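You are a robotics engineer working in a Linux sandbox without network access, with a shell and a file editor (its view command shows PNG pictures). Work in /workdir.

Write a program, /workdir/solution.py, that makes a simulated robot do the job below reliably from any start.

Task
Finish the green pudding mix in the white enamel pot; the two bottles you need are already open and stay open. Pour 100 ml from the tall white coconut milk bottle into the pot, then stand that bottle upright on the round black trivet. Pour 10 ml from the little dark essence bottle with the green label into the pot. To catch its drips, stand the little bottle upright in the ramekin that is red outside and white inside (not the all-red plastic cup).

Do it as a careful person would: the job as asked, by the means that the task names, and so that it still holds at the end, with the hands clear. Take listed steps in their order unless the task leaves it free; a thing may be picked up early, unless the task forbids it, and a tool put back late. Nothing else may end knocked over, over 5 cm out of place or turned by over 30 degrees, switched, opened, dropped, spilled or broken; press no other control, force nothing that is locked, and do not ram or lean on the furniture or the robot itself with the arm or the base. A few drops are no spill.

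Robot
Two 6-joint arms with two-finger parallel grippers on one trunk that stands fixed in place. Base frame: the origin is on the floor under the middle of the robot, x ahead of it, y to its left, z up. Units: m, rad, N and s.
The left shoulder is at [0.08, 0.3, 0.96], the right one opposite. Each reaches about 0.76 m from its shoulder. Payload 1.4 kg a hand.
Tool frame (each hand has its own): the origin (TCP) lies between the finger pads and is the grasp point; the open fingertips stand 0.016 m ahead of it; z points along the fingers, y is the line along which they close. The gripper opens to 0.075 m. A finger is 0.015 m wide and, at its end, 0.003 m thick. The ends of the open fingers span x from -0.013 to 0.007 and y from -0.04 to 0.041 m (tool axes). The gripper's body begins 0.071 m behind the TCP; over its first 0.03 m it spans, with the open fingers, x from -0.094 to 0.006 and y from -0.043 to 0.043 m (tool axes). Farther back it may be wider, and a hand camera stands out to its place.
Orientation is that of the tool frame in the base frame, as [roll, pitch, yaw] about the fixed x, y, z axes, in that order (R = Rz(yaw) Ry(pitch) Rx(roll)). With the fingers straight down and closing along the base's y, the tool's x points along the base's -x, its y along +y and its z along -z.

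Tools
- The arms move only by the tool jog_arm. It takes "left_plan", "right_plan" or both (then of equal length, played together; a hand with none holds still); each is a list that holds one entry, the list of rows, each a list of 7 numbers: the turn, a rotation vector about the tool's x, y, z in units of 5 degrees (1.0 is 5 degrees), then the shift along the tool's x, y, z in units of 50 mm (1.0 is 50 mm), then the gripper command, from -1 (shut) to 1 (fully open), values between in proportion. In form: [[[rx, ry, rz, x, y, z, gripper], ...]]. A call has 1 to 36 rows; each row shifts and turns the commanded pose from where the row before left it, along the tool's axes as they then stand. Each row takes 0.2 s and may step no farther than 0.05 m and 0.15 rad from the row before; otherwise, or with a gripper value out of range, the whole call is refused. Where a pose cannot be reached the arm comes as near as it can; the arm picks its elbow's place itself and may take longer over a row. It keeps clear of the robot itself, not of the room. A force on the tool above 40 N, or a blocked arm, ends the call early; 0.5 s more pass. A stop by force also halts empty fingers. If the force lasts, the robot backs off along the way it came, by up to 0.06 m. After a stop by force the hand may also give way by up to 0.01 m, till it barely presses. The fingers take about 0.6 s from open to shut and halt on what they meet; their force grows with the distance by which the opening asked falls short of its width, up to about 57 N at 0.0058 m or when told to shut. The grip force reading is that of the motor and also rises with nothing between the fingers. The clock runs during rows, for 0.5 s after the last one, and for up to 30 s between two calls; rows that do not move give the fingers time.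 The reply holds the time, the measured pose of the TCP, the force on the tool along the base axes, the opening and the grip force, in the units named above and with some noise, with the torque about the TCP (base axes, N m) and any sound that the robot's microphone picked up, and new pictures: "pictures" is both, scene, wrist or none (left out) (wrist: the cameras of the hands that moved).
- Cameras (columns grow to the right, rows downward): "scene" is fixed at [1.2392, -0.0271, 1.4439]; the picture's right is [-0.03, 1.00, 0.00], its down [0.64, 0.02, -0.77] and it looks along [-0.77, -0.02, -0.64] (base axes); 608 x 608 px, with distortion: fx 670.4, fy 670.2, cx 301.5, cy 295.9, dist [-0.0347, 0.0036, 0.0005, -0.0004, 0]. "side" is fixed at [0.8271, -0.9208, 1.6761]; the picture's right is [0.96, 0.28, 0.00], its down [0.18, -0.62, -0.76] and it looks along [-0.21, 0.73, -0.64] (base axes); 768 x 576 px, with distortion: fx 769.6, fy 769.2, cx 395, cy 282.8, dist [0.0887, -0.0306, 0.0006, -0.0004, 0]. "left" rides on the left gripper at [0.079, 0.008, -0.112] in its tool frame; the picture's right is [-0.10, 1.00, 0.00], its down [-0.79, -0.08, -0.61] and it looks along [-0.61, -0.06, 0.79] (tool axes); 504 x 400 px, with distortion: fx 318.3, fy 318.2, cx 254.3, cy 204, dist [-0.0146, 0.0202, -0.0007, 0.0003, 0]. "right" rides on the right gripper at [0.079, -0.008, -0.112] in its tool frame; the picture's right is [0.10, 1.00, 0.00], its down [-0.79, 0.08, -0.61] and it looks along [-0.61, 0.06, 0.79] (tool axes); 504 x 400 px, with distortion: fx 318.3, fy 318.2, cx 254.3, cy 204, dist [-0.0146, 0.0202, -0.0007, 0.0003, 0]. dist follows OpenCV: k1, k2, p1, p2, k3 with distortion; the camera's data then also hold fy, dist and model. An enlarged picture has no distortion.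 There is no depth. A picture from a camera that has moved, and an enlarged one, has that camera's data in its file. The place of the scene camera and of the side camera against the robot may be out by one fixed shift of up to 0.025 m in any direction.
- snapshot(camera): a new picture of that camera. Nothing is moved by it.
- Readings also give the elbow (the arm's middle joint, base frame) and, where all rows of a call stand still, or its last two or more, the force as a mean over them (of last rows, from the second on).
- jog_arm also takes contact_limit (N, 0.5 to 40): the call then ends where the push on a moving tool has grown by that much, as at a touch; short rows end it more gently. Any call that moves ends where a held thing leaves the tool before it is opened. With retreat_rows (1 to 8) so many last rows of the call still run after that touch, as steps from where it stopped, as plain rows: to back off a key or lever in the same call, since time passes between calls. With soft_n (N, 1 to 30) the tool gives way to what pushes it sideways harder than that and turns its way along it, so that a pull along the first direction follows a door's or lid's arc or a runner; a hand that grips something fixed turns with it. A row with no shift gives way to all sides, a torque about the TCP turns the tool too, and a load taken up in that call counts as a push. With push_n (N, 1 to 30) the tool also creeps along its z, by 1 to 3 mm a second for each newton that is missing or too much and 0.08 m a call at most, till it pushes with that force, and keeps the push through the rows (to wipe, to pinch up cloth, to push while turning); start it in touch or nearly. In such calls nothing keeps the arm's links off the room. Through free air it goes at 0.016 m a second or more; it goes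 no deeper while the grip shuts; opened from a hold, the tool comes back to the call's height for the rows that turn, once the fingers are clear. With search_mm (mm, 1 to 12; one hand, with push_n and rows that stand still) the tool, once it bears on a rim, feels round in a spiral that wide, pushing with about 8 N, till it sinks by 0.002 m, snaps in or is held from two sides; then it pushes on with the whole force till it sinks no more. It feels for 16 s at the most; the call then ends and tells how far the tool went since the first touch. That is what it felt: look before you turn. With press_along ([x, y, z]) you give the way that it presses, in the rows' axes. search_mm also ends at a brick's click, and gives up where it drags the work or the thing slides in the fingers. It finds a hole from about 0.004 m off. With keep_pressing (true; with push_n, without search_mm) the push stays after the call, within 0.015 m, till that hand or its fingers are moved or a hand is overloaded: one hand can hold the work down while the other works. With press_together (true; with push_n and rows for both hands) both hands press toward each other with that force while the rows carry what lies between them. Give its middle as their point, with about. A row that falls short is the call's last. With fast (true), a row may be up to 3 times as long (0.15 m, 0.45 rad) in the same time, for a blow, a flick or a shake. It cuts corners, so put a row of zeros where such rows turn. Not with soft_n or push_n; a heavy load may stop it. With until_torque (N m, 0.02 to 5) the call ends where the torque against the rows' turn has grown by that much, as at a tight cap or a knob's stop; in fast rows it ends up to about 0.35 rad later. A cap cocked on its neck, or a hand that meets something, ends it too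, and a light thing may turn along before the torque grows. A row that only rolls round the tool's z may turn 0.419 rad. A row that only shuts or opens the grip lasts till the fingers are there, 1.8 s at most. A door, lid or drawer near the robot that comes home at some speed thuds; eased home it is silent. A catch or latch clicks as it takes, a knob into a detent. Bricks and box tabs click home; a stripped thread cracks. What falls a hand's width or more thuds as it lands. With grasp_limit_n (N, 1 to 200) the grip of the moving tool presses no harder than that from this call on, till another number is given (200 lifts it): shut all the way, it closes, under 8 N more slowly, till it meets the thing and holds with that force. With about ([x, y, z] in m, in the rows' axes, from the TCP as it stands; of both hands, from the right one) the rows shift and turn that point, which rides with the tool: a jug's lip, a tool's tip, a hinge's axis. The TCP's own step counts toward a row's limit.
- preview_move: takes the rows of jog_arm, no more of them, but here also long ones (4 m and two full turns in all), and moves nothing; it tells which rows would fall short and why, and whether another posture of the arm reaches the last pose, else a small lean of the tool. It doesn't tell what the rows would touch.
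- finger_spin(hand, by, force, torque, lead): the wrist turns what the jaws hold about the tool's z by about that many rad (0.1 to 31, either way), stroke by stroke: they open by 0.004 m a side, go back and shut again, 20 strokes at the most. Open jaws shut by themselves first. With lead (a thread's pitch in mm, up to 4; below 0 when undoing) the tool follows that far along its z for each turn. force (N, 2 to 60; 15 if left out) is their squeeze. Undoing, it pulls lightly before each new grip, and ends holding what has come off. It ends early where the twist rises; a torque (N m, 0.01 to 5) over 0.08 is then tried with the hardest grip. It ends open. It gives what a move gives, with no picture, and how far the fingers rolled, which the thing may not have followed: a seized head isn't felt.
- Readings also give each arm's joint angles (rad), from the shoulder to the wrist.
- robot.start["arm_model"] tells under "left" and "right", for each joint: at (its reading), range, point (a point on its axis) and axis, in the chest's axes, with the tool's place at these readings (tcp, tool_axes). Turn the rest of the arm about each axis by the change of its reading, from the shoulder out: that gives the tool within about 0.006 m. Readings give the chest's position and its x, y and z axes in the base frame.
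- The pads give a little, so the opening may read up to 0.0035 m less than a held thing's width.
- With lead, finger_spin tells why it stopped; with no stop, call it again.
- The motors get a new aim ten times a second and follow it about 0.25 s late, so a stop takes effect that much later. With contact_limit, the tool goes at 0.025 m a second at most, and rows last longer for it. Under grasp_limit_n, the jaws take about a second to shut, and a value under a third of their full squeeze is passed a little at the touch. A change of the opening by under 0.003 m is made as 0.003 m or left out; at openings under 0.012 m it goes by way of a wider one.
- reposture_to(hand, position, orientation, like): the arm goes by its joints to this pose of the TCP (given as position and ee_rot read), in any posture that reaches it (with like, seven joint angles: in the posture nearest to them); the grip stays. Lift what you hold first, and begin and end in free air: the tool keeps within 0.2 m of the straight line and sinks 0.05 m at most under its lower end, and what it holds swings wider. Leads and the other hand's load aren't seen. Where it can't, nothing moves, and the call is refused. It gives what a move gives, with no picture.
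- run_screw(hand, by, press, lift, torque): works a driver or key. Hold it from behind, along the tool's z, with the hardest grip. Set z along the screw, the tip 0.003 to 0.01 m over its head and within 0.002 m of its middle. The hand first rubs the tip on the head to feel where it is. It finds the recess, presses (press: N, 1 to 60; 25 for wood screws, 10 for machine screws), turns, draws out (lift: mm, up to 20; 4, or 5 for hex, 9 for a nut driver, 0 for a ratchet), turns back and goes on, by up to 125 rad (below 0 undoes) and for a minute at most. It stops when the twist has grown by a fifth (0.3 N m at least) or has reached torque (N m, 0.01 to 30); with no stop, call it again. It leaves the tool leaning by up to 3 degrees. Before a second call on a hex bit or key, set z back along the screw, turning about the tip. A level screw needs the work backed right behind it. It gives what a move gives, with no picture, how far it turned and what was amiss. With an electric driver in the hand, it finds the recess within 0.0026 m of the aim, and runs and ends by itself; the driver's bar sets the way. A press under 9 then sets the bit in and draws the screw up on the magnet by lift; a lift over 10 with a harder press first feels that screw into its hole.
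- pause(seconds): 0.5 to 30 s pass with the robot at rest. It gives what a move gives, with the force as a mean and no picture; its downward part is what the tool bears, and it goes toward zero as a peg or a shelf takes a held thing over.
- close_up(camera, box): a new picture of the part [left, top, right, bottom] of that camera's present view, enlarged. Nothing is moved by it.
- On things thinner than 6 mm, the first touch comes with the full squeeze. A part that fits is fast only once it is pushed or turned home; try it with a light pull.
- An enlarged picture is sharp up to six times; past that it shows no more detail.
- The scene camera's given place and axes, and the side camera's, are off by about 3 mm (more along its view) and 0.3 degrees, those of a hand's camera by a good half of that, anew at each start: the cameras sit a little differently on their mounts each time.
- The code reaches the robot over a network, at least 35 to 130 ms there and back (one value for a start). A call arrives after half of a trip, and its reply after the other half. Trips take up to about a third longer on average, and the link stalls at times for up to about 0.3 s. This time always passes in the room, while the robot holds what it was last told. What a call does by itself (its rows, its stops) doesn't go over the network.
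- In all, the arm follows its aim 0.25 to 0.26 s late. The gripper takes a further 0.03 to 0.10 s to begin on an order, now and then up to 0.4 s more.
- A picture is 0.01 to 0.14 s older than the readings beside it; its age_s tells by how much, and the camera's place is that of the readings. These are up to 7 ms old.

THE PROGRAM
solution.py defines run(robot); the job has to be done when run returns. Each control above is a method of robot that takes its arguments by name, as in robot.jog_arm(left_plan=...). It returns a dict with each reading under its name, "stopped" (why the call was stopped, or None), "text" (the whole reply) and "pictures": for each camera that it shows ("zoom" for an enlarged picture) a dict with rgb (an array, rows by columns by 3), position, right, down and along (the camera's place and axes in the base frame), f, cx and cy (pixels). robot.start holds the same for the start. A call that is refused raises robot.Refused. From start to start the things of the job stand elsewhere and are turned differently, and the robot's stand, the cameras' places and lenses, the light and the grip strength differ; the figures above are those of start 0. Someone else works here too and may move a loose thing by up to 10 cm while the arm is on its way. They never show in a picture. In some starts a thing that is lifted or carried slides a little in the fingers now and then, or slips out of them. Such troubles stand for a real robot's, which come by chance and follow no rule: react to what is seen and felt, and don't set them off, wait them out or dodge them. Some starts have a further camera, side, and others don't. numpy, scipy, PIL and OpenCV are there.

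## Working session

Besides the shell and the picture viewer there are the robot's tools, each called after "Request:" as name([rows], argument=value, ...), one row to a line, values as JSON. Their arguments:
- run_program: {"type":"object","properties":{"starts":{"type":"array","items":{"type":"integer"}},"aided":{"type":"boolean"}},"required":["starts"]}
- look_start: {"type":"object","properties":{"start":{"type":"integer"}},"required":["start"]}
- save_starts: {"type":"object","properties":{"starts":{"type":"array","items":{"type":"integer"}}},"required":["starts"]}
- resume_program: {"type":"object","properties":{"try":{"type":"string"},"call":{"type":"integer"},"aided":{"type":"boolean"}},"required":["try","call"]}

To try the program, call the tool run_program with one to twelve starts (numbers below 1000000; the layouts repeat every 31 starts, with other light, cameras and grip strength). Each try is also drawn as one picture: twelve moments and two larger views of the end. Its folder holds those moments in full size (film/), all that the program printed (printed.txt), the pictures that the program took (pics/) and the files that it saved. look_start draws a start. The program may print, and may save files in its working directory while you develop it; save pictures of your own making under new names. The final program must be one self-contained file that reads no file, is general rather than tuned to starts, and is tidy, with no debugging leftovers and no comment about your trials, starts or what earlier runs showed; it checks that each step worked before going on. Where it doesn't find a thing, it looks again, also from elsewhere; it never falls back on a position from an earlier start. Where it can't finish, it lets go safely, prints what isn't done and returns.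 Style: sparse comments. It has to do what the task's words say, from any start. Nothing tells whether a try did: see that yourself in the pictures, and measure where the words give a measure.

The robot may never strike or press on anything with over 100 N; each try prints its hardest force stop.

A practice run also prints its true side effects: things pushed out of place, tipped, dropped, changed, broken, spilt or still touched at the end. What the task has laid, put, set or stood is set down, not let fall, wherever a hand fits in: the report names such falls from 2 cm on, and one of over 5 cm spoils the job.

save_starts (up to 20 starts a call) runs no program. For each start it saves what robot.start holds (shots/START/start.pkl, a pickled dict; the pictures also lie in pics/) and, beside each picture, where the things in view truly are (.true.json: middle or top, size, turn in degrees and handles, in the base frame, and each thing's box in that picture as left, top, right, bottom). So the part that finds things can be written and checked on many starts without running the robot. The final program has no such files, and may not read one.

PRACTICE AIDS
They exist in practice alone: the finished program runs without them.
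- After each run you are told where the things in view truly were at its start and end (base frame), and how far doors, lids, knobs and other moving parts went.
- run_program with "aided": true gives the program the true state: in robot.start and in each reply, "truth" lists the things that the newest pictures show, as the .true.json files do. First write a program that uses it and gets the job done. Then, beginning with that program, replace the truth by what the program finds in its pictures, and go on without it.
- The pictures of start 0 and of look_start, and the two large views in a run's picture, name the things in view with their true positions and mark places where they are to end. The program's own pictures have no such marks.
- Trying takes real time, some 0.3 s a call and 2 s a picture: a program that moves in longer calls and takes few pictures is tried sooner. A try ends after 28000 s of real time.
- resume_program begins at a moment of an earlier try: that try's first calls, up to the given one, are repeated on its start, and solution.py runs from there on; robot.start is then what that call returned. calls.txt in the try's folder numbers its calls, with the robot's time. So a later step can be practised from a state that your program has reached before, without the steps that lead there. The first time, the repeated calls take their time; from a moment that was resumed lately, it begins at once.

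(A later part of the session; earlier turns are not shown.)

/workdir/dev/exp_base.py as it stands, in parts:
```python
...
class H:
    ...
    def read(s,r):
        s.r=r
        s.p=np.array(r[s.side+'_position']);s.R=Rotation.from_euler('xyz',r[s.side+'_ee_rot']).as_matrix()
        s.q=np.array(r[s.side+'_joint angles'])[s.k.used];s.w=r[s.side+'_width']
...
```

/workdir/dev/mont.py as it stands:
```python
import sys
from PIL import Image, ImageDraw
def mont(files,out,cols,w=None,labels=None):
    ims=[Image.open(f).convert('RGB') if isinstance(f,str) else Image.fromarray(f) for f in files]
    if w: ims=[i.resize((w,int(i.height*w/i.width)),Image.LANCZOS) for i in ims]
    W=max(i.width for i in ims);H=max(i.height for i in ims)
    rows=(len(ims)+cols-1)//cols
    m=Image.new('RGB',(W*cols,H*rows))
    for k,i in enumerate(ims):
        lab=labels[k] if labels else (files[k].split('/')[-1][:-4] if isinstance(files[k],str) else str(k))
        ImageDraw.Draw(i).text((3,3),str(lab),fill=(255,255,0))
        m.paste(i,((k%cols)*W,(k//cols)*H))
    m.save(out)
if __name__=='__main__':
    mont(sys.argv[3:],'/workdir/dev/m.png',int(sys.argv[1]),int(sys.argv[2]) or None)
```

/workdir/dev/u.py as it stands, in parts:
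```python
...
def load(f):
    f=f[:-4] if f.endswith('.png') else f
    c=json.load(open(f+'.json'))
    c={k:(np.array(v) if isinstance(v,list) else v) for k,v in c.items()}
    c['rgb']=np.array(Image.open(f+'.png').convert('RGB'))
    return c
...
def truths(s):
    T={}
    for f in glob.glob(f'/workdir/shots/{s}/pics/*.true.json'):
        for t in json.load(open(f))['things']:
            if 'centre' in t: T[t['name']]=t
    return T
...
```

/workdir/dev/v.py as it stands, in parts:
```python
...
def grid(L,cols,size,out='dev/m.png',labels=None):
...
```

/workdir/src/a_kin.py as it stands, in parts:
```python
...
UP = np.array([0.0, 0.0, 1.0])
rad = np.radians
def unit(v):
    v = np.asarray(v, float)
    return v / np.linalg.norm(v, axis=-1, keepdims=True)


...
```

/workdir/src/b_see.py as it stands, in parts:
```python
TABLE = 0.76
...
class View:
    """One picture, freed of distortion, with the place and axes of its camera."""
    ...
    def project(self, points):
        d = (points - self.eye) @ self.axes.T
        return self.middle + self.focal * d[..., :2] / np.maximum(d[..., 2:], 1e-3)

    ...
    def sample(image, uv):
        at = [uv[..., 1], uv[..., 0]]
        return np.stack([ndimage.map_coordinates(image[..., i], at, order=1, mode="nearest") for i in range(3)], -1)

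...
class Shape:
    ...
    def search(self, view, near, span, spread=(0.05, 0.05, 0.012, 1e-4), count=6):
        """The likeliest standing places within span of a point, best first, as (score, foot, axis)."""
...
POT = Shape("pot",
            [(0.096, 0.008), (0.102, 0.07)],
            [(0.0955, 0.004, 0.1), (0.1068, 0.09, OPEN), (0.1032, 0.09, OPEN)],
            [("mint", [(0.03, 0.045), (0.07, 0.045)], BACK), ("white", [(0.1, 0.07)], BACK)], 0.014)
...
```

```bash
cd /workdir
cat > dev/t.py <<'E'
exec(open('/workdir/dev/v.py').read())
old=pickle.load(open('dev/fits.pkl','rb'))
def strip(v,f,z0=0.036,z1=0.056,dz=0.0001,half=75,da=0.25):
    e=unit((f-v.eye)*[1,1,0]);a=np.arctan2(e[1],e[0])+rad(np.arange(-half,half,da));z=np.arange(z1,z0,-dz)
    r=0.094+0.085*z
    X=f+np.stack([r[:,None]*np.cos(a),r[:,None]*np.sin(a),z[:,None]+0*a],-1)
    return v.sample(v.rgb,v.project(X))
L=[]
for n in (21,37,42,50,56,64,96):
    v=View(load(f'runs/006_start0/pics/{n:03d}_zoom'))
    if n==21: f=POT.search(v,old[0,'scene']['pot']*[1,1,0]+TABLE*UP,0.03,count=2)[0][1]
    L.append(strip(v,f,0.032,0.056))
for s,ci in ((2,0),(7,0),(9,0),(18,0),(26,0),(13,1),(0,1),(20,0)):
    v=View(load(f'runs/008_start{s}/pics/{4+5*ci:03d}_zoom'));f=POT.search(v,old[s,('scene','side')[ci]]['pot']*[1,1,0]+TABLE*UP,0.03,count=2)[0][1]
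    L.append(strip(v,f,0.032,0.056))
L=[np.pad(x,((0,4),(0,4),(0,0))) for x in L]
Image.fromarray(np.hstack([np.vstack(L[i:i+5]) for i in (0,5,10)]).astype(np.uint8)).save('dev/m.png')
E
python dev/t.py
```

```text
(no output)
```

```bash
cd /workdir && ls && ls dev src runs
```

```text
dev
pics
runs
shots
solution.py
src
start0
dev:
cal.py
cal2.py
cams.pkl
e2.py
e3.py
e4.py
e5.py
e6.py
e7.py
e8.py
exp_base.py
fits.pkl
kin.py
m.png
mont.py
scene_m0.png
scene_m1.png
scene_m2.png
scene_m3.png
t.py
u.py
v.py

runs:
003_start0
004_start0
005_start0
006_start0
007_start0
007_start14
008_start0
008_start11
008_start13
008_start18
008_start2
008_start20
008_start26
008_start3
008_start7
008_start9
009_start0
009_start12
009_start5
010_start5

src:
a_kin.py
b_see.py
```

```bash
cd /workdir && cat src/a_kin.py && cat src/b_see.py
```

```text
import time

import cv2
import numpy as np
from scipy import ndimage, optimize
from scipy.spatial.transform import Rotation

UP = np.array([0.0, 0.0, 1.0])
rad = np.radians


def unit(v):
    v = np.asarray(v, float)
    return v / np.linalg.norm(v, axis=-1, keepdims=True)


def turn(vector):
    return Rotation.from_rotvec(vector).as_matrix()


def turn_of(matrix):
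    return Rotation.from_matrix(matrix).as_rotvec()


def tool_axes(heading, dip, roll=0.0):
    """Fingers along a compass heading, dipped below level, rolled about themselves."""
    return turn(UP * heading) @ turn([0, np.pi / 2 + dip, 0]) @ turn(UP * roll)


class Kinematics:
    """Closed-form model of one arm, with its lengths taken from the robot's arm_model."""

    def __init__(self, model, chest):
        self.used = [i for i, a in enumerate(model["axis"]) if np.linalg.norm(a) > 0.5]
        at = np.array(model["at"])[self.used]
        points = np.array(model["point"])[self.used] + chest
        axes = unit(np.array(model["axis"])[self.used])
        self.low, self.high = np.array(model["range"])[self.used].T
        self.rest = np.array([0, 0, 0, 0, np.pi / 2, 0])
        R, t = np.eye(3), np.zeros(3)
        P, A = [], []
        for point, axis, change in zip(points, axes, self.rest - at):
            P.append(R @ point + t)
            A.append(R @ axis)
            r = turn(axis * change)
            t, R = t + R @ (point - r @ point), R @ r
        tcp = R @ (np.array(model["tcp"]) + chest) + t
        self.sign = np.sign([A[0][2], 1, 1, 1, A[4][0], A[5][2]])
        self.base = np.array([P[0][0], P[0][1], P[1][2]])
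        self.inset = P[1][0] - P[0][0]
        self.upper = P[2][2] - P[1][2]
        self.fore = np.linalg.norm(P[3] - P[2])
        self.bend = np.arctan2(P[2][0] - P[3][0], P[3][2] - P[2][2])
        self.link = P[4][2] - P[3][2]
        self.hand = np.array([tcp[0] - P[5][0], 0.0, tcp[2] - P[4][2]])

    def chain(self, q):
        """Shoulder, elbow, pitch joint, wrist, TCP and the tool's axes for joint angles [..., 6]."""
        a = (np.asarray(q, float) - self.rest) * self.sign
        flat = a.reshape(-1, 6)
        out = np.stack([np.cos(flat[:, 0]), np.sin(flat[:, 0]), 0 * flat[:, 0]], 1)
        pitch = np.cumsum(flat[:, 1:4], 1)
        joints = [self.base + self.inset * out]
        for length, angle in zip((self.upper, self.fore, self.link), (pitch - [0, self.bend, 0]).T):
            joints.append(joints[-1] + length * (np.sin(angle)[:, None] * out + np.cos(angle)[:, None] * UP))
        R = (Rotation.from_euler("ZYX", np.c_[flat[:, 0], pitch[:, 2], flat[:, 4]])
             * Rotation.from_euler("Z", flat[:, 5:6])).as_matrix()
        joints.append(joints[-1] + R @ self.hand)
        return np.stack(joints, 1).reshape(a.shape[:-1] + (5, 3)), R.reshape(a.shape[:-1] + (3, 3))

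    def pose(self, q):
        joints, R = self.chain(q)
        return joints[..., 4, :], R

    def solve(self, p, R):
        """Joint angles for tool poses, and how far (rad) they stay from limits and from full stretch."""
        w = p - R @ self.hand - self.base
        yaw = np.arctan2(w[..., 1], w[..., 0])
        c, s = np.cos(yaw), np.sin(yaw)
        ahead = c[..., None] * R[..., 0, :] + s[..., None] * R[..., 1, :]
        aside = c[..., None] * R[..., 1, :] - s[..., None] * R[..., 0, :]
        pitch = np.arctan2(ahead[..., 2], R[..., 2, 2]) % (2 * np.pi)
        swing = -np.arcsin(np.clip(aside[..., 2], -1, 1))
        roll = np.arctan2(aside[..., 0], aside[..., 1])
        x = np.hypot(w[..., 0], w[..., 1]) - self.inset - self.link * np.sin(pitch)
        z = w[..., 2] - self.link * np.cos(pitch)
        cosine = (x * x + z * z - self.upper ** 2 - self.fore ** 2) / (2 * self.upper * self.fore)
        elbow = np.arccos(np.clip(cosine, -1, 1))
        shoulder = np.arctan2(x, z) - np.arctan2(self.fore * np.sin(elbow), self.upper + self.fore * np.cos(elbow))
        q = np.stack([yaw, shoulder, elbow + self.bend, pitch - shoulder - elbow - self.bend, swing, roll], -1)
        q = q * self.sign + self.rest
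        room = np.minimum(q - self.low, self.high - q).min(-1)
        return q, np.minimum(room, np.where(cosine > 1, 1 - cosine, elbow - 0.1))


TABLE = 0.76


def ramp(value, low, high):
    return np.clip((value - low) / (high - low), 0, 1)


def blur(image, sigma):
    return cv2.GaussianBlur(image, (0, 0), sigma)


class View:
    """One picture, freed of distortion, with the place and axes of its camera."""

    def __init__(self, picture, shift=0.0):
        rgb = np.asarray(picture["rgb"], np.float32)
        self.size = np.array(rgb.shape[1::-1])
        self.focal = np.array([picture["f"], picture.get("fy", picture["f"])], float)
        self.middle = np.array([picture["cx"], picture["cy"]], float)
        if "dist" in picture:
            K = np.array([[self.focal[0], 0, self.middle[0]], [0, self.focal[1], self.middle[1]], [0, 0, 1]])
            maps = cv2.initUndistortRectifyMap(K, np.array(picture["dist"], float), None, K, rgb.shape[1::-1], cv2.CV_32FC1)
            rgb = cv2.remap(rgb, *maps, cv2.INTER_CUBIC, borderMode=cv2.BORDER_REPLICATE).clip(0, 255)
        self.rgb = rgb
        self.log = blur(np.log(rgb + 15), 0.7)
        self.eye = np.array(picture["position"], float) + shift
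        self.axes = np.array([picture["right"], picture["down"], picture["along"]], float)
        self.free = np.ones(rgb.shape[:2], np.uint8)
        self.cache = {}

    def project(self, points):
        d = (points - self.eye) @ self.axes.T
        return self.middle + self.focal * d[..., :2] / np.maximum(d[..., 2:], 1e-3)

    def scale(self, point):
        """Pixels to the metre at a point."""
        return self.focal[0] / max((point - self.eye) @ self.axes[2], 0.02)

    def pick(self, image, uv):
        u, v = np.moveaxis(np.clip(uv + 0.5, 0, self.size - 1).astype(int), -1, 0)
        return image[v, u]

    def shows(self, uv):
        return ((uv > 1) & (uv < self.size - 2)).all(-1) & (self.pick(self.free, uv) > 0)

    @staticmethod
    def sample(image, uv):
        at = [uv[..., 1], uv[..., 0]]
        return np.stack([ndimage.map_coordinates(image[..., i], at, order=1, mode="nearest") for i in range(3)], -1)

    def edges(self, sigma):
        """Cosine and sine of twice the edge direction, fading out on faint edges."""
        if sigma not in self.cache:
            gx, gy = (cv2.Sobel(self.log, cv2.CV_32F, *order, scale=1 / 8) for order in ((1, 0), (0, 1)))
            xx, yy, xy = (gx * gx).mean(2), (gy * gy).mean(2), (gx * gy).mean(2)
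            self.cache[sigma] = blur(np.dstack([xx - yy, 2 * xy]) / (xx + yy + 0.04 ** 2)[..., None], sigma)
        return self.cache[sigma]

    def colours(self):
        """How far each pixel is of each colour that the things are known by."""
        if "colours" not in self.cache:
            rgb = blur(self.rgb, 0.8) + 3
            some = rgb[self.free > 0][::7]
            bright = some[some.min(1) >= np.percentile(some.min(1), 88)]
            rgb = rgb / np.median(bright / bright.mean(1, keepdims=True), 0)
            r, g, b = np.moveaxis(rgb / rgb.mean(2, keepdims=True), 2, 0)
            light = rgb.mean(2) / np.median(some.mean(1))
            plain = ramp(np.maximum(np.maximum(r, g), b) - np.minimum(np.minimum(r, g), b), 0.4, 0.22)
            self.cache["colours"] = {
                "white": plain * ramp(light, 0.3, 1.2),
                "black": plain * ramp(light, 1.0, 0.6),
                "dark": ramp(light, 0.8, 0.4),
                "red": ramp(r - g, 0.5, 1.2),
                "mint": ramp(np.minimum(g - r, 1.5 * (b - r)), 0.15, 0.3) * ramp(light, 0.4, 1.0),
                "label": np.maximum(ramp(g - b, 0.15, 0.45) * ramp(g - r, -0.15, 0), ramp(light, 0.35, 0.15))}
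        return self.cache["colours"]


class Shape:
    """A round thing: its outline as (radius, height) and the circles on it that show as edges."""

    def __init__(self, name, outline, rings, paint, pitch):
        self.name, self.outline, self.paint = name, np.array(outline), paint
        self.radius, self.height = self.outline.max(0)
        rows = []
        for (r0, z0), (r1, z1) in zip(outline, outline[1:]):
            count = round(np.hypot(r1 - r0, z1 - z0) / pitch) if z1 > z0 else 0
            for t in (np.arange(count) + 0.5) / max(count, 1):
                rows += [(r0 + t * (r1 - r0), z0 + t * (z1 - z0), (r1 - r0) / (z1 - z0), 0, side) for side in (-1, 1)]
        for r, z, slope in rings:
            around = np.linspace(0, 2 * np.pi, max(12, round(2 * np.pi * r / pitch)), endpoint=False)
            rows += [(r, z, slope, angle + 0.1, 0) for angle in around]
        self.r, self.z, self.slope, self.angle, self.side = np.array(rows).T

    @staticmethod
    def frame(view, foot, axis):
        high = ((view.eye - foot) * axis).sum(-1, keepdims=True)
        flat = view.eye - foot - high * axis
        far = np.linalg.norm(flat, axis=-1, keepdims=True)
        return np.stack([flat / far, np.cross(axis, flat / far), axis + 0 * flat], -2), far, high

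    def contour(self, view, foot, axis=UP):
        """Pixels, normals and visibility of the edges that the thing shows in these poses."""
        frame, far, high = self.frame(view, foot, axis)
        limit = (self.r + self.slope * (high - self.z)) / far
        ring = self.side == 0
        cos = np.where(ring, np.cos(self.angle), np.clip(limit, -1, 1))
        sin = np.where(ring, np.sin(self.angle), self.side * np.sqrt(1 - cos * cos))
        seen = np.where(ring, cos > np.minimum(limit, self.r / far), np.abs(limit) < 0.8)
        points = np.stack([self.r * cos, self.r * sin, self.z + 0 * cos], -1) @ frame + foot[..., None, :]
        along = np.stack([np.where(ring, -sin, self.slope * cos), np.where(ring, cos, self.slope * sin), ~ring + 0 * cos], -1)
        uv = view.project(points)
        normal = unit(np.cross(points - view.eye, along @ frame) @ view.axes[:2].T + 1e-12)
        return uv, normal, seen, seen & view.shows(uv)

    def edge_score(self, view, foot, axis, sigma):
        uv, n, seen, shown = self.contour(view, foot, axis)
        edges = view.pick(view.edges(sigma), uv)
        match = edges[..., 0] * (n[..., 0] ** 2 - n[..., 1] ** 2) + edges[..., 1] * 2 * n[..., 0] * n[..., 1]
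        return (match * shown).sum(-1) / np.maximum(shown.sum(-1), 0.7 * seen.sum(-1))

    def paint_score(self, view, foot, axis):
        frame = self.frame(view, foot, axis)[0]
        scores = []
        for colour, spots, angles in self.paint:
            local = np.array([(r * np.cos(a), r * np.sin(a), z) for r, z in spots for a in rad(angles)])
            uv = view.project(local @ frame + foot[..., None, :])
            scores.append(np.where(view.shows(uv), view.pick(view.colours()[colour], uv), 0.4).mean(-1))
        return np.prod(np.array(scores) + 0.02, 0) ** (1 / len(scores))

    def score(self, view, foot, axis=UP, sigma=0.8):
        return self.edge_score(view, foot, axis, sigma) * (0.2 + 0.8 * self.paint_score(view, foot, axis))

    def search(self, view, near, span, spread=(0.05, 0.05, 0.012, 1e-4), count=6):
        """The likeliest standing places within span of a point, best first, as (score, foot, axis)."""
        step = max(self.radius / 12, 2.5 / view.scale(near), span / 150)
        line = np.arange(-span, span + step, step)
        feet = near + np.stack(np.meshgrid(line, line, [0.0], indexing="ij"), -1).reshape(-1, 3)
        rough = np.where(view.shows(view.project(feet + UP * self.height / 2)), self.paint_score(view, feet, UP), 0)
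        hopeful = np.argsort(-rough)[:4000]
        merit = np.zeros(len(feet))
        merit[hopeful] = self.score(view, feet[hopeful], UP, round(0.7 * step * view.scale(near), 1))
        merit = merit.reshape(len(line), -1)
        peaks = np.flatnonzero((merit == ndimage.maximum_filter(merit, 5)) & (merit > 0))
        found = [self.fit(view, feet[i], UP, spread, 1.5 * step) for i in peaks[np.argsort(-merit.flat[peaks])[:count]]]
        return sorted(((self.score(view, *pose), *pose) for pose in found), key=lambda hit: -hit[0])

    def fit(self, view, foot, axis=UP, spread=(0.05, 0.05, 0.015, 1e-4), reach=0.008):
        """Draws a guessed pose onto the edges near it; spread is its doubt in x, y, z and lean."""
        across = unit(np.cross(axis, view.eye - foot))
        leans = np.array([across, np.cross(axis, across)])
        doubt = np.array([*spread, spread[3]])
        middle = foot + axis * self.height / 2

        def poses(x):
            leaning = unit(axis + (x * doubt)[..., 3:] @ leans)
            return middle + (x * doubt)[..., :3] - leaning * self.height / 2, leaning

        x = np.zeros(5)
        for width in np.geomspace(max(2.5, reach * view.scale(middle)), 1.5, 6):
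            uv, normal, _, shown = self.contour(view, *poses(x + np.vstack([np.zeros(5), 1e-3 * np.eye(5)])))
            keep = shown[0]
            if keep.sum() < 10:
                break
            uv, normal = uv[:, keep], normal[0, keep]
            steps = np.linspace(-1.5 * width, 1.5 * width, 2 * int(2 * width) + 3)
            strip = view.sample(view.log, uv[0, :, None] + steps[:, None] * normal[:, None])
            slope = np.linalg.norm(np.gradient(strip, steps, axis=1), axis=2)
            peak = (slope[:, 1:-1] >= slope[:, :-2]) & (slope[:, 1:-1] > slope[:, 2:])
            merit = peak * slope[:, 1:-1] / (slope[:, 1:-1] + 0.06) * np.exp(-0.5 * (steps[1:-1] / width) ** 2)
            best, rows = merit.argmax(1), np.arange(len(merit))
            a, b, c = (slope[rows, best + i] for i in range(3))
            offset = steps[best + 1] + (steps[1] - steps[0]) * np.clip((c - a) / (2 * (2 * b - a - c) + 1e-9), -0.5, 0.5)
            jacobian = ((uv[1:] - uv[0]) * normal).sum(-1).T / 1e-3
            change = np.zeros(5)
            for _ in range(4):
                miss = (offset - jacobian @ change) / (0.5 * width)
                weight = merit[rows, best] / (1 + miss ** 2) / width ** 2
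                change = np.linalg.solve(jacobian.T * weight @ jacobian + np.eye(5), jacobian.T * weight @ offset - x)
            x += change
        return poses(x)


OPEN = -50
FRONT, BACK, AROUND = range(-60, 61, 30), range(120, 241, 30), range(0, 360, 30)
MILK = Shape("milk bottle",
             [(0.034, 0.005), (0.034, 0.122), (0.029, 0.14), (0.016, 0.175), (0.016, 0.198)],
             [(0.0335, 0.003, 0), (0.02, 0.18, -0.5), (0.0165, 0.181, 0), (0.016, 0.198, OPEN)],
             [("white", [(0.034, 0.015), (0.034, 0.06), (0.034, 0.11)], FRONT),
              ("white", [(0.029, 0.14), (0.021, 0.16)], FRONT)], 0.006)
ESSENCE = Shape("essence bottle",
                [(0.0175, 0.004), (0.0175, 0.055), (0.01, 0.07)],
                [(0.0175, 0.01, 0), (0.0172, 0.0555, OPEN), (0.012, 0.0738, OPEN)],
                [("label", [(0.0175, 0.015), (0.0175, 0.032), (0.0175, 0.05)], FRONT)], 0.004)
POT = Shape("pot",
            [(0.096, 0.008), (0.102, 0.07)],
            [(0.0955, 0.004, 0.1), (0.1068, 0.09, OPEN), (0.1032, 0.09, OPEN)],
            [("mint", [(0.03, 0.045), (0.07, 0.045)], BACK), ("white", [(0.1, 0.07)], BACK)], 0.014)
RAMEKIN = Shape("ramekin",
                [(0.043, 0.002), (0.0435, 0.034), (0.045, 0.042)],
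                [(0.0428, 0.0005, 0), (0.043, 0.046, OPEN)],
                [("red", [(0.044, 0.015), (0.044, 0.03)], FRONT), ("white", [(0.038, 0.035), (0.037, 0.025)], BACK)], 0.006)
TRIVET = Shape("trivet",
               [(0.09, 0.01), (0.09, 0.018)],
               [(0.0895, 0.015, OPEN), (0.081, 0.015, OPEN)],
               [("black", [(0.085, 0.017)], AROUND), ("dark", [(0.03, 0.017), (0.06, 0.017)], AROUND)], 0.012)
```

```bash
cd /workdir && cat dev/u.py dev/v.py dev/exp_base.py dev/t.py
```

```text
import json,sys,glob,pickle,os
import numpy as np, cv2
from PIL import Image
sys.path.insert(0,'/workdir/dev')
from mont import mont
exec(open('/workdir/src/a_kin.py').read())
exec(open('/workdir/dev/exp_base.py').read())
def load(f):
    f=f[:-4] if f.endswith('.png') else f
    c=json.load(open(f+'.json'))
    c={k:(np.array(v) if isinstance(v,list) else v) for k,v in c.items()}
    c['rgb']=np.array(Image.open(f+'.png').convert('RGB'))
    return c
def ray(c,u,v):
    return unit(c['along']+(u-c['cx'])/c['f']*c['right']+(v-c['cy'])/c['f']*c['down'])
def start(s): return pickle.load(open(f'/workdir/shots/{s}/start.pkl','rb'))
def truths(s):
    T={}
    for f in glob.glob(f'/workdir/shots/{s}/pics/*.true.json'):
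        for t in json.load(open(f))['things']:
            if 'centre' in t: T[t['name']]=t
    return T
def merid(c,base,rr,z0,z1,s):
    v=unit((c['position']-base)*[1,1,0]);e=np.cross(UP,v)
    xs=np.arange(-rr,rr,s);zs=np.arange(z1,z0,-s)
    X=base+xs[None,:,None]*e+zs[:,None,None]*UP
    uv=proj(c,X).astype(np.float32)
    im=cv2.remap(c['rgb'],uv[...,0],uv[...,1],cv2.INTER_CUBIC)
    im=(255*(im/255.)**0.7).astype(np.uint8)
    for z in np.arange(0,z1,0.01):
        y=min(int((z1-z)/s),len(im)-1);im[y,::4]=(255,0,255);cv2.putText(im,str(int(round(z*1000))),(0,y),0,0.35,(255,255,0))
    for x in np.arange(-0.2,0.2,0.01):
        if abs(x)<rr-s: im[::4,int((x+rr)/s)]=(255,0,255) if abs(x)>1e-5 else (255,255,0)
    return im
def hcat(L,out='dev/m.png'):
    H_=max(i.shape[0] for i in L)
    Image.fromarray(np.hstack([np.pad(i,((0,H_-i.shape[0]),(0,4),(0,0))) for i in L])).save(out)
exec(open('/workdir/dev/u.py').read())
exec(open('/workdir/src/b_see.py').read())
NAMES={'coconut milk bottle':MILK,'pandan essence bottle':ESSENCE,'enamel pot':POT,'ramekin':RAMEKIN,'trivet':TRIVET}
def foot_of(t):
    p=np.array(t['centre'],float);p[2]=0.76
    if t['name']=='enamel pot': p+=0.024*np.array([np.cos(rad(t['yaw'])),np.sin(rad(t['yaw'])),0])
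    return p
def feet(s):
    T=truths(s)
    if 'trivet' not in T: T={**truths(s+31),**T} if os.path.exists(f'/workdir/shots/{s+31}') else T
    return {NAMES[n]:foot_of(t) for n,t in T.items() if n in NAMES}
def overlay(view,fits,k=2,crop=None,gamma=0.8):
    im=cv2.resize((255*(view.rgb/255)**gamma).astype(np.uint8),None,fx=k,fy=k,interpolation=cv2.INTER_CUBIC)
    for sh,foot,axis in fits:
        uv,n,seen,shown=sh.contour(view,foot,axis)
        for p in uv[shown]: cv2.circle(im,tuple(int(v) for v in ((p+0.5)*k-0.5)*16),26,(255,0,255),-1,cv2.LINE_AA,4)
    if crop:
        uv=(fits[0][0].contour(view,*fits[0][1:])[0]*k);a=np.maximum(0,uv.min(0)-crop).astype(int);b=(uv.max(0)+crop).astype(int)
        im=im[a[1]:b[1],a[0]:b[0]]
    return im
def grid(L,cols,size,out='dev/m.png',labels=None):
    T=[]
    for i,im in enumerate(L):
        k=size/max(im.shape[:2]) if im.size else 1
        im=cv2.resize(im,None,fx=k,fy=k,interpolation=cv2.INTER_AREA if k<1 else cv2.INTER_CUBIC) if im.size else np.zeros((1,1,3),np.uint8)
        im=np.ascontiguousarray(np.pad(im[:size,:size],((0,max(0,size-im.shape[0])),(0,max(0,size-im.shape[1])),(0,0))))
        if labels: cv2.putText(im,str(labels[i]),(2,13),0,0.45,(255,255,0))
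        T.append(im)
    while len(T)%cols: T.append(0*T[0])
    Image.fromarray(np.vstack([np.hstack(T[i:i+cols]) for i in range(0,len(T),cols)])).save(out)
def local(v,sh,f,w=0.045,step=0.003,sigma=1.5):
    g=np.arange(-w,w,step);G=f+np.stack(np.meshgrid(g,g,[0]),-1).reshape(-1,3)
    return G[sh.edge_score(v,G,UP,sigma).argmax()]
import pickle, json
np.set_printoptions(precision=4,suppress=True,linewidth=150)
class H:
    def __init__(s,robot,side,start=None):
        s.robot=robot;s.side=side
        st=start or robot.start
        s.k=Kinematics(st['arm_model'][side],np.array(st['chest position']))
        s.read(robot.start);s.aim=(s.p,s.R);s.grip=1.0
    def read(s,r):
        s.r=r
        s.p=np.array(r[s.side+'_position']);s.R=Rotation.from_euler('xyz',r[s.side+'_ee_rot']).as_matrix()
        s.q=np.array(r[s.side+'_joint angles'])[s.k.used];s.w=r[s.side+'_width']
    def follow(s,poses,hold=0,**kw):
        rows=[]
        for p,R in poses:
            rows.append([*(turn_of(s.aim[1].T@R)/rad(5)),*(s.aim[1].T@(p-s.aim[0])/0.05),s.grip]);s.aim=(p,R)
        rows+=[[0]*6+[s.grip]]*hold
        while rows:
            r=s.robot.jog_arm(**{s.side+'_plan':[[list(map(float,x)) for x in rows[:36]]]},**kw);rows=rows[36:]
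            s.read(r)
            if r['stopped'] or 'reach' in r['text'] or 'sound' in r['text'] or 'hear' in r['text']: print('!!',r['stopped'],[l for l in r['text'].split('\n') if not l.startswith(('left_','right_','chest'))])
        return r
    def joint(s,p,R,step=0.03,ang=0.1,**kw):
        q0,m0=s.k.solve(*s.aim);q1,m=s.k.solve(p,R)
        if m<0: print('unreachable',q1,m)
        P,RR=s.k.pose(np.linspace(q0,q1,50))
        n=int(np.ceil(max(1,np.linalg.norm(np.diff(P,axis=0),axis=1).max()*49/step,max(np.linalg.norm(turn_of(a.T@b)) for a,b in zip(RR,RR[1:]))*49/ang)))
        P,RR=s.k.pose(np.linspace(q0,q1,n+1)[1:])
        return s.follow(list(zip(P,RR)),**kw)
    def line(s,p,R=None,step=0.02,ang=0.08,**kw):
        p0,R0=s.aim;R=R0 if R is None else R
        v=turn_of(R0.T@R);n=int(np.ceil(max(1,np.linalg.norm(p-p0)/step,np.linalg.norm(v)/ang)))
        return s.follow([(p0+(p-p0)*t,R0@turn(v*t)) for t in np.arange(1,n+1)/n],**kw)
    def show(s,tag=''):
        r=s.r
        print(tag,'t',r['time_s'],'p',s.p,'err',(s.p-s.aim[0])*1000,np.degrees(turn_of(s.R@s.aim[1].T)).round(2),'q',s.q,'w',s.w,'F',r[s.side+'_wrist_force'],r.get(s.side+'_mean force'),'T',r[s.side+'_torque'],r[s.side+'_grip_force'])
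def truth(r,name):
    for t in r['truth']:
        if t['name']==name and 'centre' in t: return t
def proj(c,X):
    d=np.asarray(X)-c['position'];z=d@c['along'];x=d@c['right']/z;y=d@c['down']/z
    if 'dist' in c:
        k1,k2,p1,p2,k3=c['dist'];r2=x*x+y*y;g=1+k1*r2+k2*r2*r2
        x,y=x*g+2*p1*x*y+p2*(r2+2*x*x),y*g+p1*(r2+2*y*y)+2*p2*x*y
    return np.stack([c['cx']+c['f']*x,c['cy']+c.get('fy',c['f'])*y],-1)
def zoom(robot,cam,c,X,size):
    u,v=proj(c,X);h=size/2*c['f']/((np.asarray(X)-c['position'])@c['along'])
    Hh,W=c['rgb'].shape[:2]
    return robot.close_up(camera=cam,box=[int(max(0,u-h)),int(max(0,v-h)),int(min(W,u+h)),int(min(Hh,v+h))])
def grab_milk(robot,h,dy=0.007):
    st=robot.start
    b=np.array(truth(st,'coconut milk bottle')['centre']);b[2]=0.87
    d=b-h.k.base;hd=np.arctan2(d[1],d[0]);R=tool_axes(hd,rad(15))
    fw=np.array([np.cos(hd),np.sin(hd),0]);lf=np.cross(UP,fw)
    h.joint(b-0.2*fw+0.08*UP,tool_axes(hd,rad(50)))
    h.joint(b-0.13*fw+0.02*UP,tool_axes(hd,rad(30)))
    h.joint(b-0.10*fw,R)
    h.line(b-0.055*fw+dy*lf,R)
    h.line(b+0.005*fw+dy*lf-0.006*UP,R,step=0.01)
    h.grip=-1;h.follow([],hold=4)
    return hd,fw,lf
def potc(st):
    t=truth(st,'enamel pot');pot=np.array(t['centre'])+0.024*np.array([np.cos(rad(t['yaw'])),np.sin(rad(t['yaw'])),0]);pot[2]=0.852
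    return pot
def qgo(h,q1,step=0.03,ang=0.1,**kw):
    q1=q1.copy();q1[2]=max(q1[2],0.33)
    return h.joint(*h.k.pose(q1),step=step,ang=ang,**kw)
def dq(h): return h.k.solve(*h.aim)[0]-h.q
exec(open('/workdir/dev/v.py').read())
old=pickle.load(open('dev/fits.pkl','rb'))
def strip(v,f,z0=0.036,z1=0.056,dz=0.0001,half=75,da=0.25):
    e=unit((f-v.eye)*[1,1,0]);a=np.arctan2(e[1],e[0])+rad(np.arange(-half,half,da));z=np.arange(z1,z0,-dz)
    r=0.094+0.085*z
    X=f+np.stack([r[:,None]*np.cos(a),r[:,None]*np.sin(a),z[:,None]+0*a],-1)
    return v.sample(v.rgb,v.project(X))
L=[]
for n in (21,37,42,50,56,64,96):
    v=View(load(f'runs/006_start0/pics/{n:03d}_zoom'))
    if n==21: f=POT.search(v,old[0,'scene']['pot']*[1,1,0]+TABLE*UP,0.03,count=2)[0][1]
    L.append(strip(v,f,0.032,0.056))
for s,ci in ((2,0),(7,0),(9,0),(18,0),(26,0),(13,1),(0,1),(20,0)):
    v=View(load(f'runs/008_start{s}/pics/{4+5*ci:03d}_zoom'));f=POT.search(v,old[s,('scene','side')[ci]]['pot']*[1,1,0]+TABLE*UP,0.03,count=2)[0][1]
    L.append(strip(v,f,0.032,0.056))
L=[np.pad(x,((0,4),(0,4),(0,0))) for x in L]
Image.fromarray(np.hstack([np.vstack(L[i:i+5]) for i in (0,5,10)]).astype(np.uint8)).save('dev/m.png')
```

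View /workdir/dev/m.png

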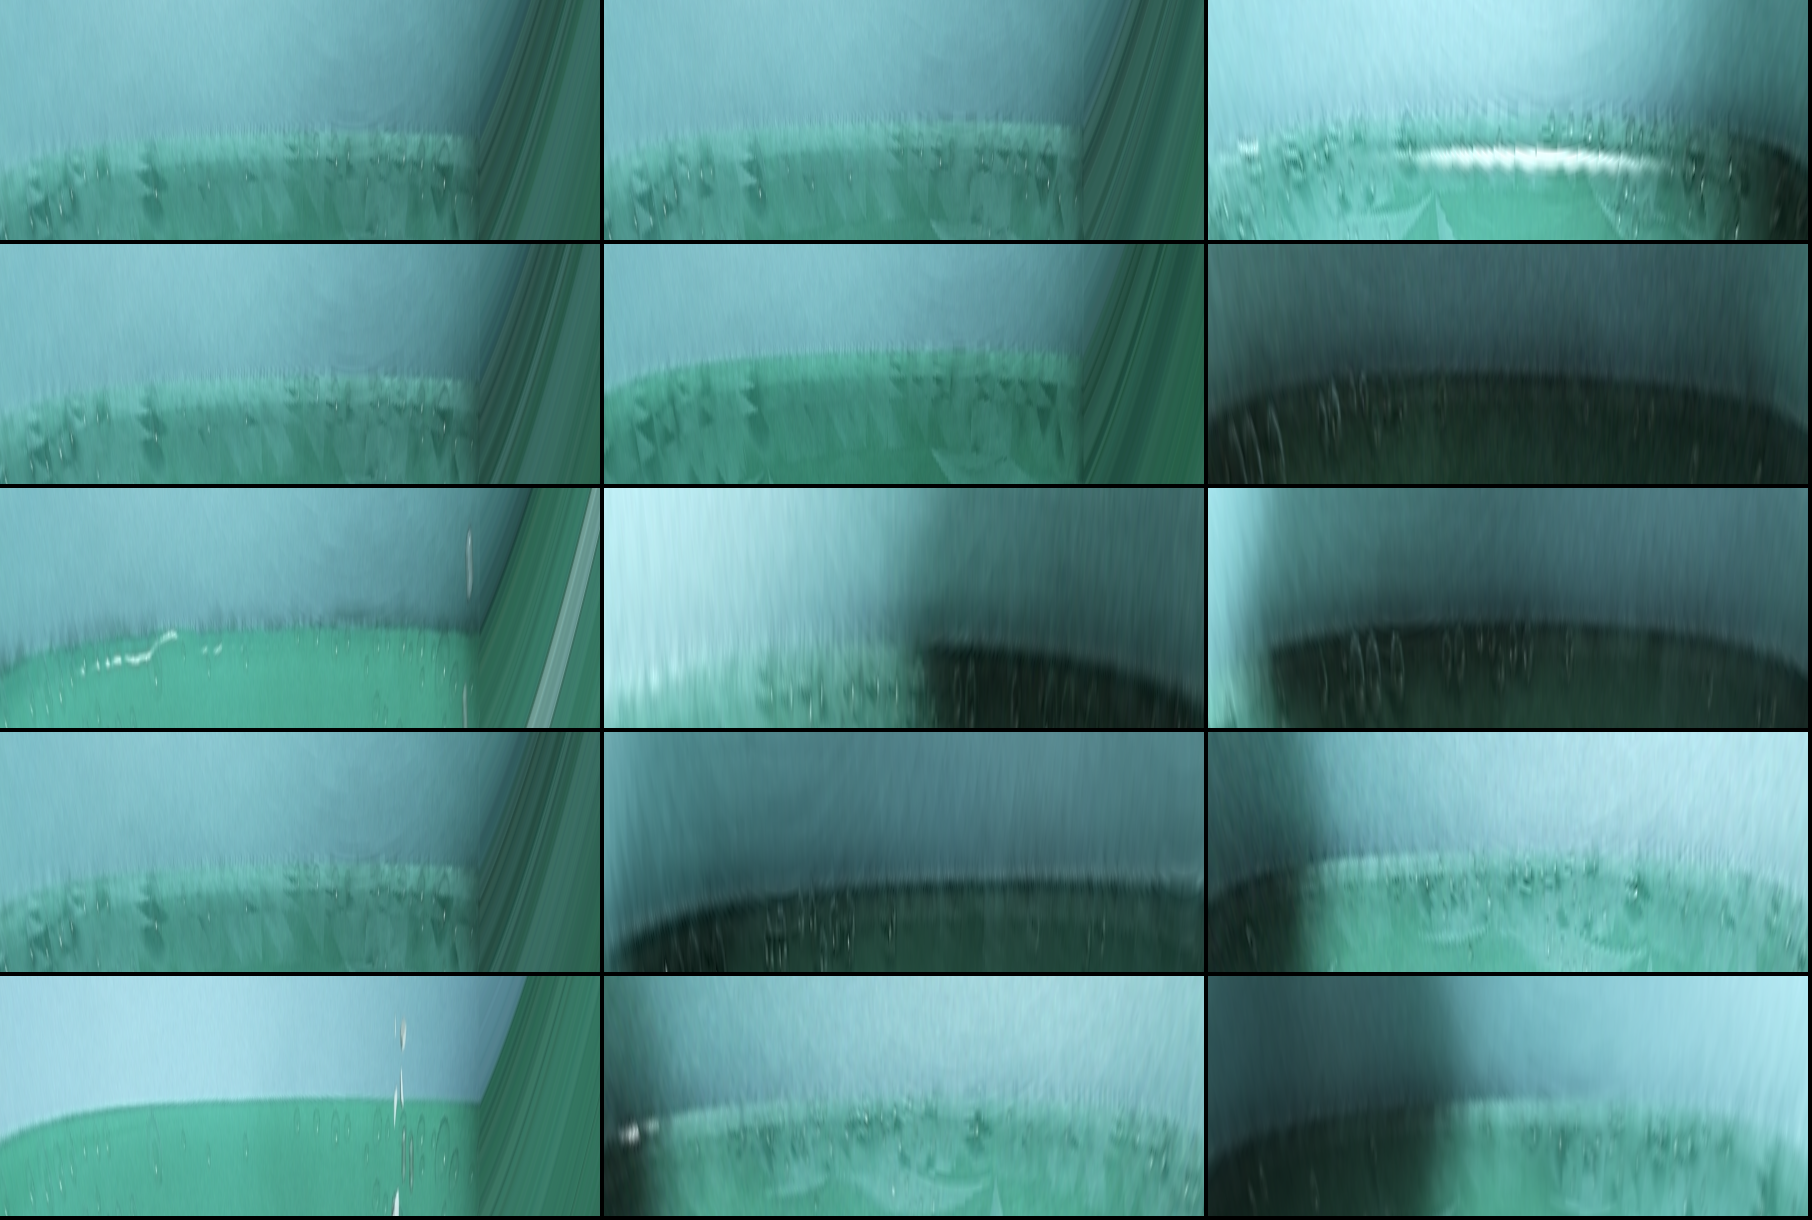

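```bash
cd /workdir && cat > dev/t.py <<'E'
exec(open('/workdir/dev/v.py').read())
A={}
for s in range(40):
    for n,t in truths(s).items(): A.setdefault(n,[]).append([*t['centre'],*t['size']])
for n,v in A.items():
    v=np.array(v);print(n,len(v),v.min(0)[:3],v.max(0)[:3],v.min(0)[3:],v.max(0)[3:])
L=[load(f'shots/{s}/pics/'+os.path.basename(glob.glob(f'shots/{s}/pics/*scene.png')[0]))['rgb'] for s in (0,1,2,5,12,14)]
grid(L,3,600)
E
python dev/t.py; cat runs/007_start14/calls.txt | head -5; ls runs/007_start14
```

```text
1 4.7 s jog_arm
2 4.8 s close_up
3 8.9 s jog_arm
4 8.9 s close_up
5 11.6 s jog_arm
calls.txt
film
film.png
pics
printed.txt
solution.pyTraceback (most recent call last):
  File "/workdir/dev/t.py", line 4, in <module>
    for n,t in truths(s).items(): A.setdefault(n,[]).append([*t['centre'],*t['size']])
                                                                           ~^^^^^^^^
KeyError: 'size'
```

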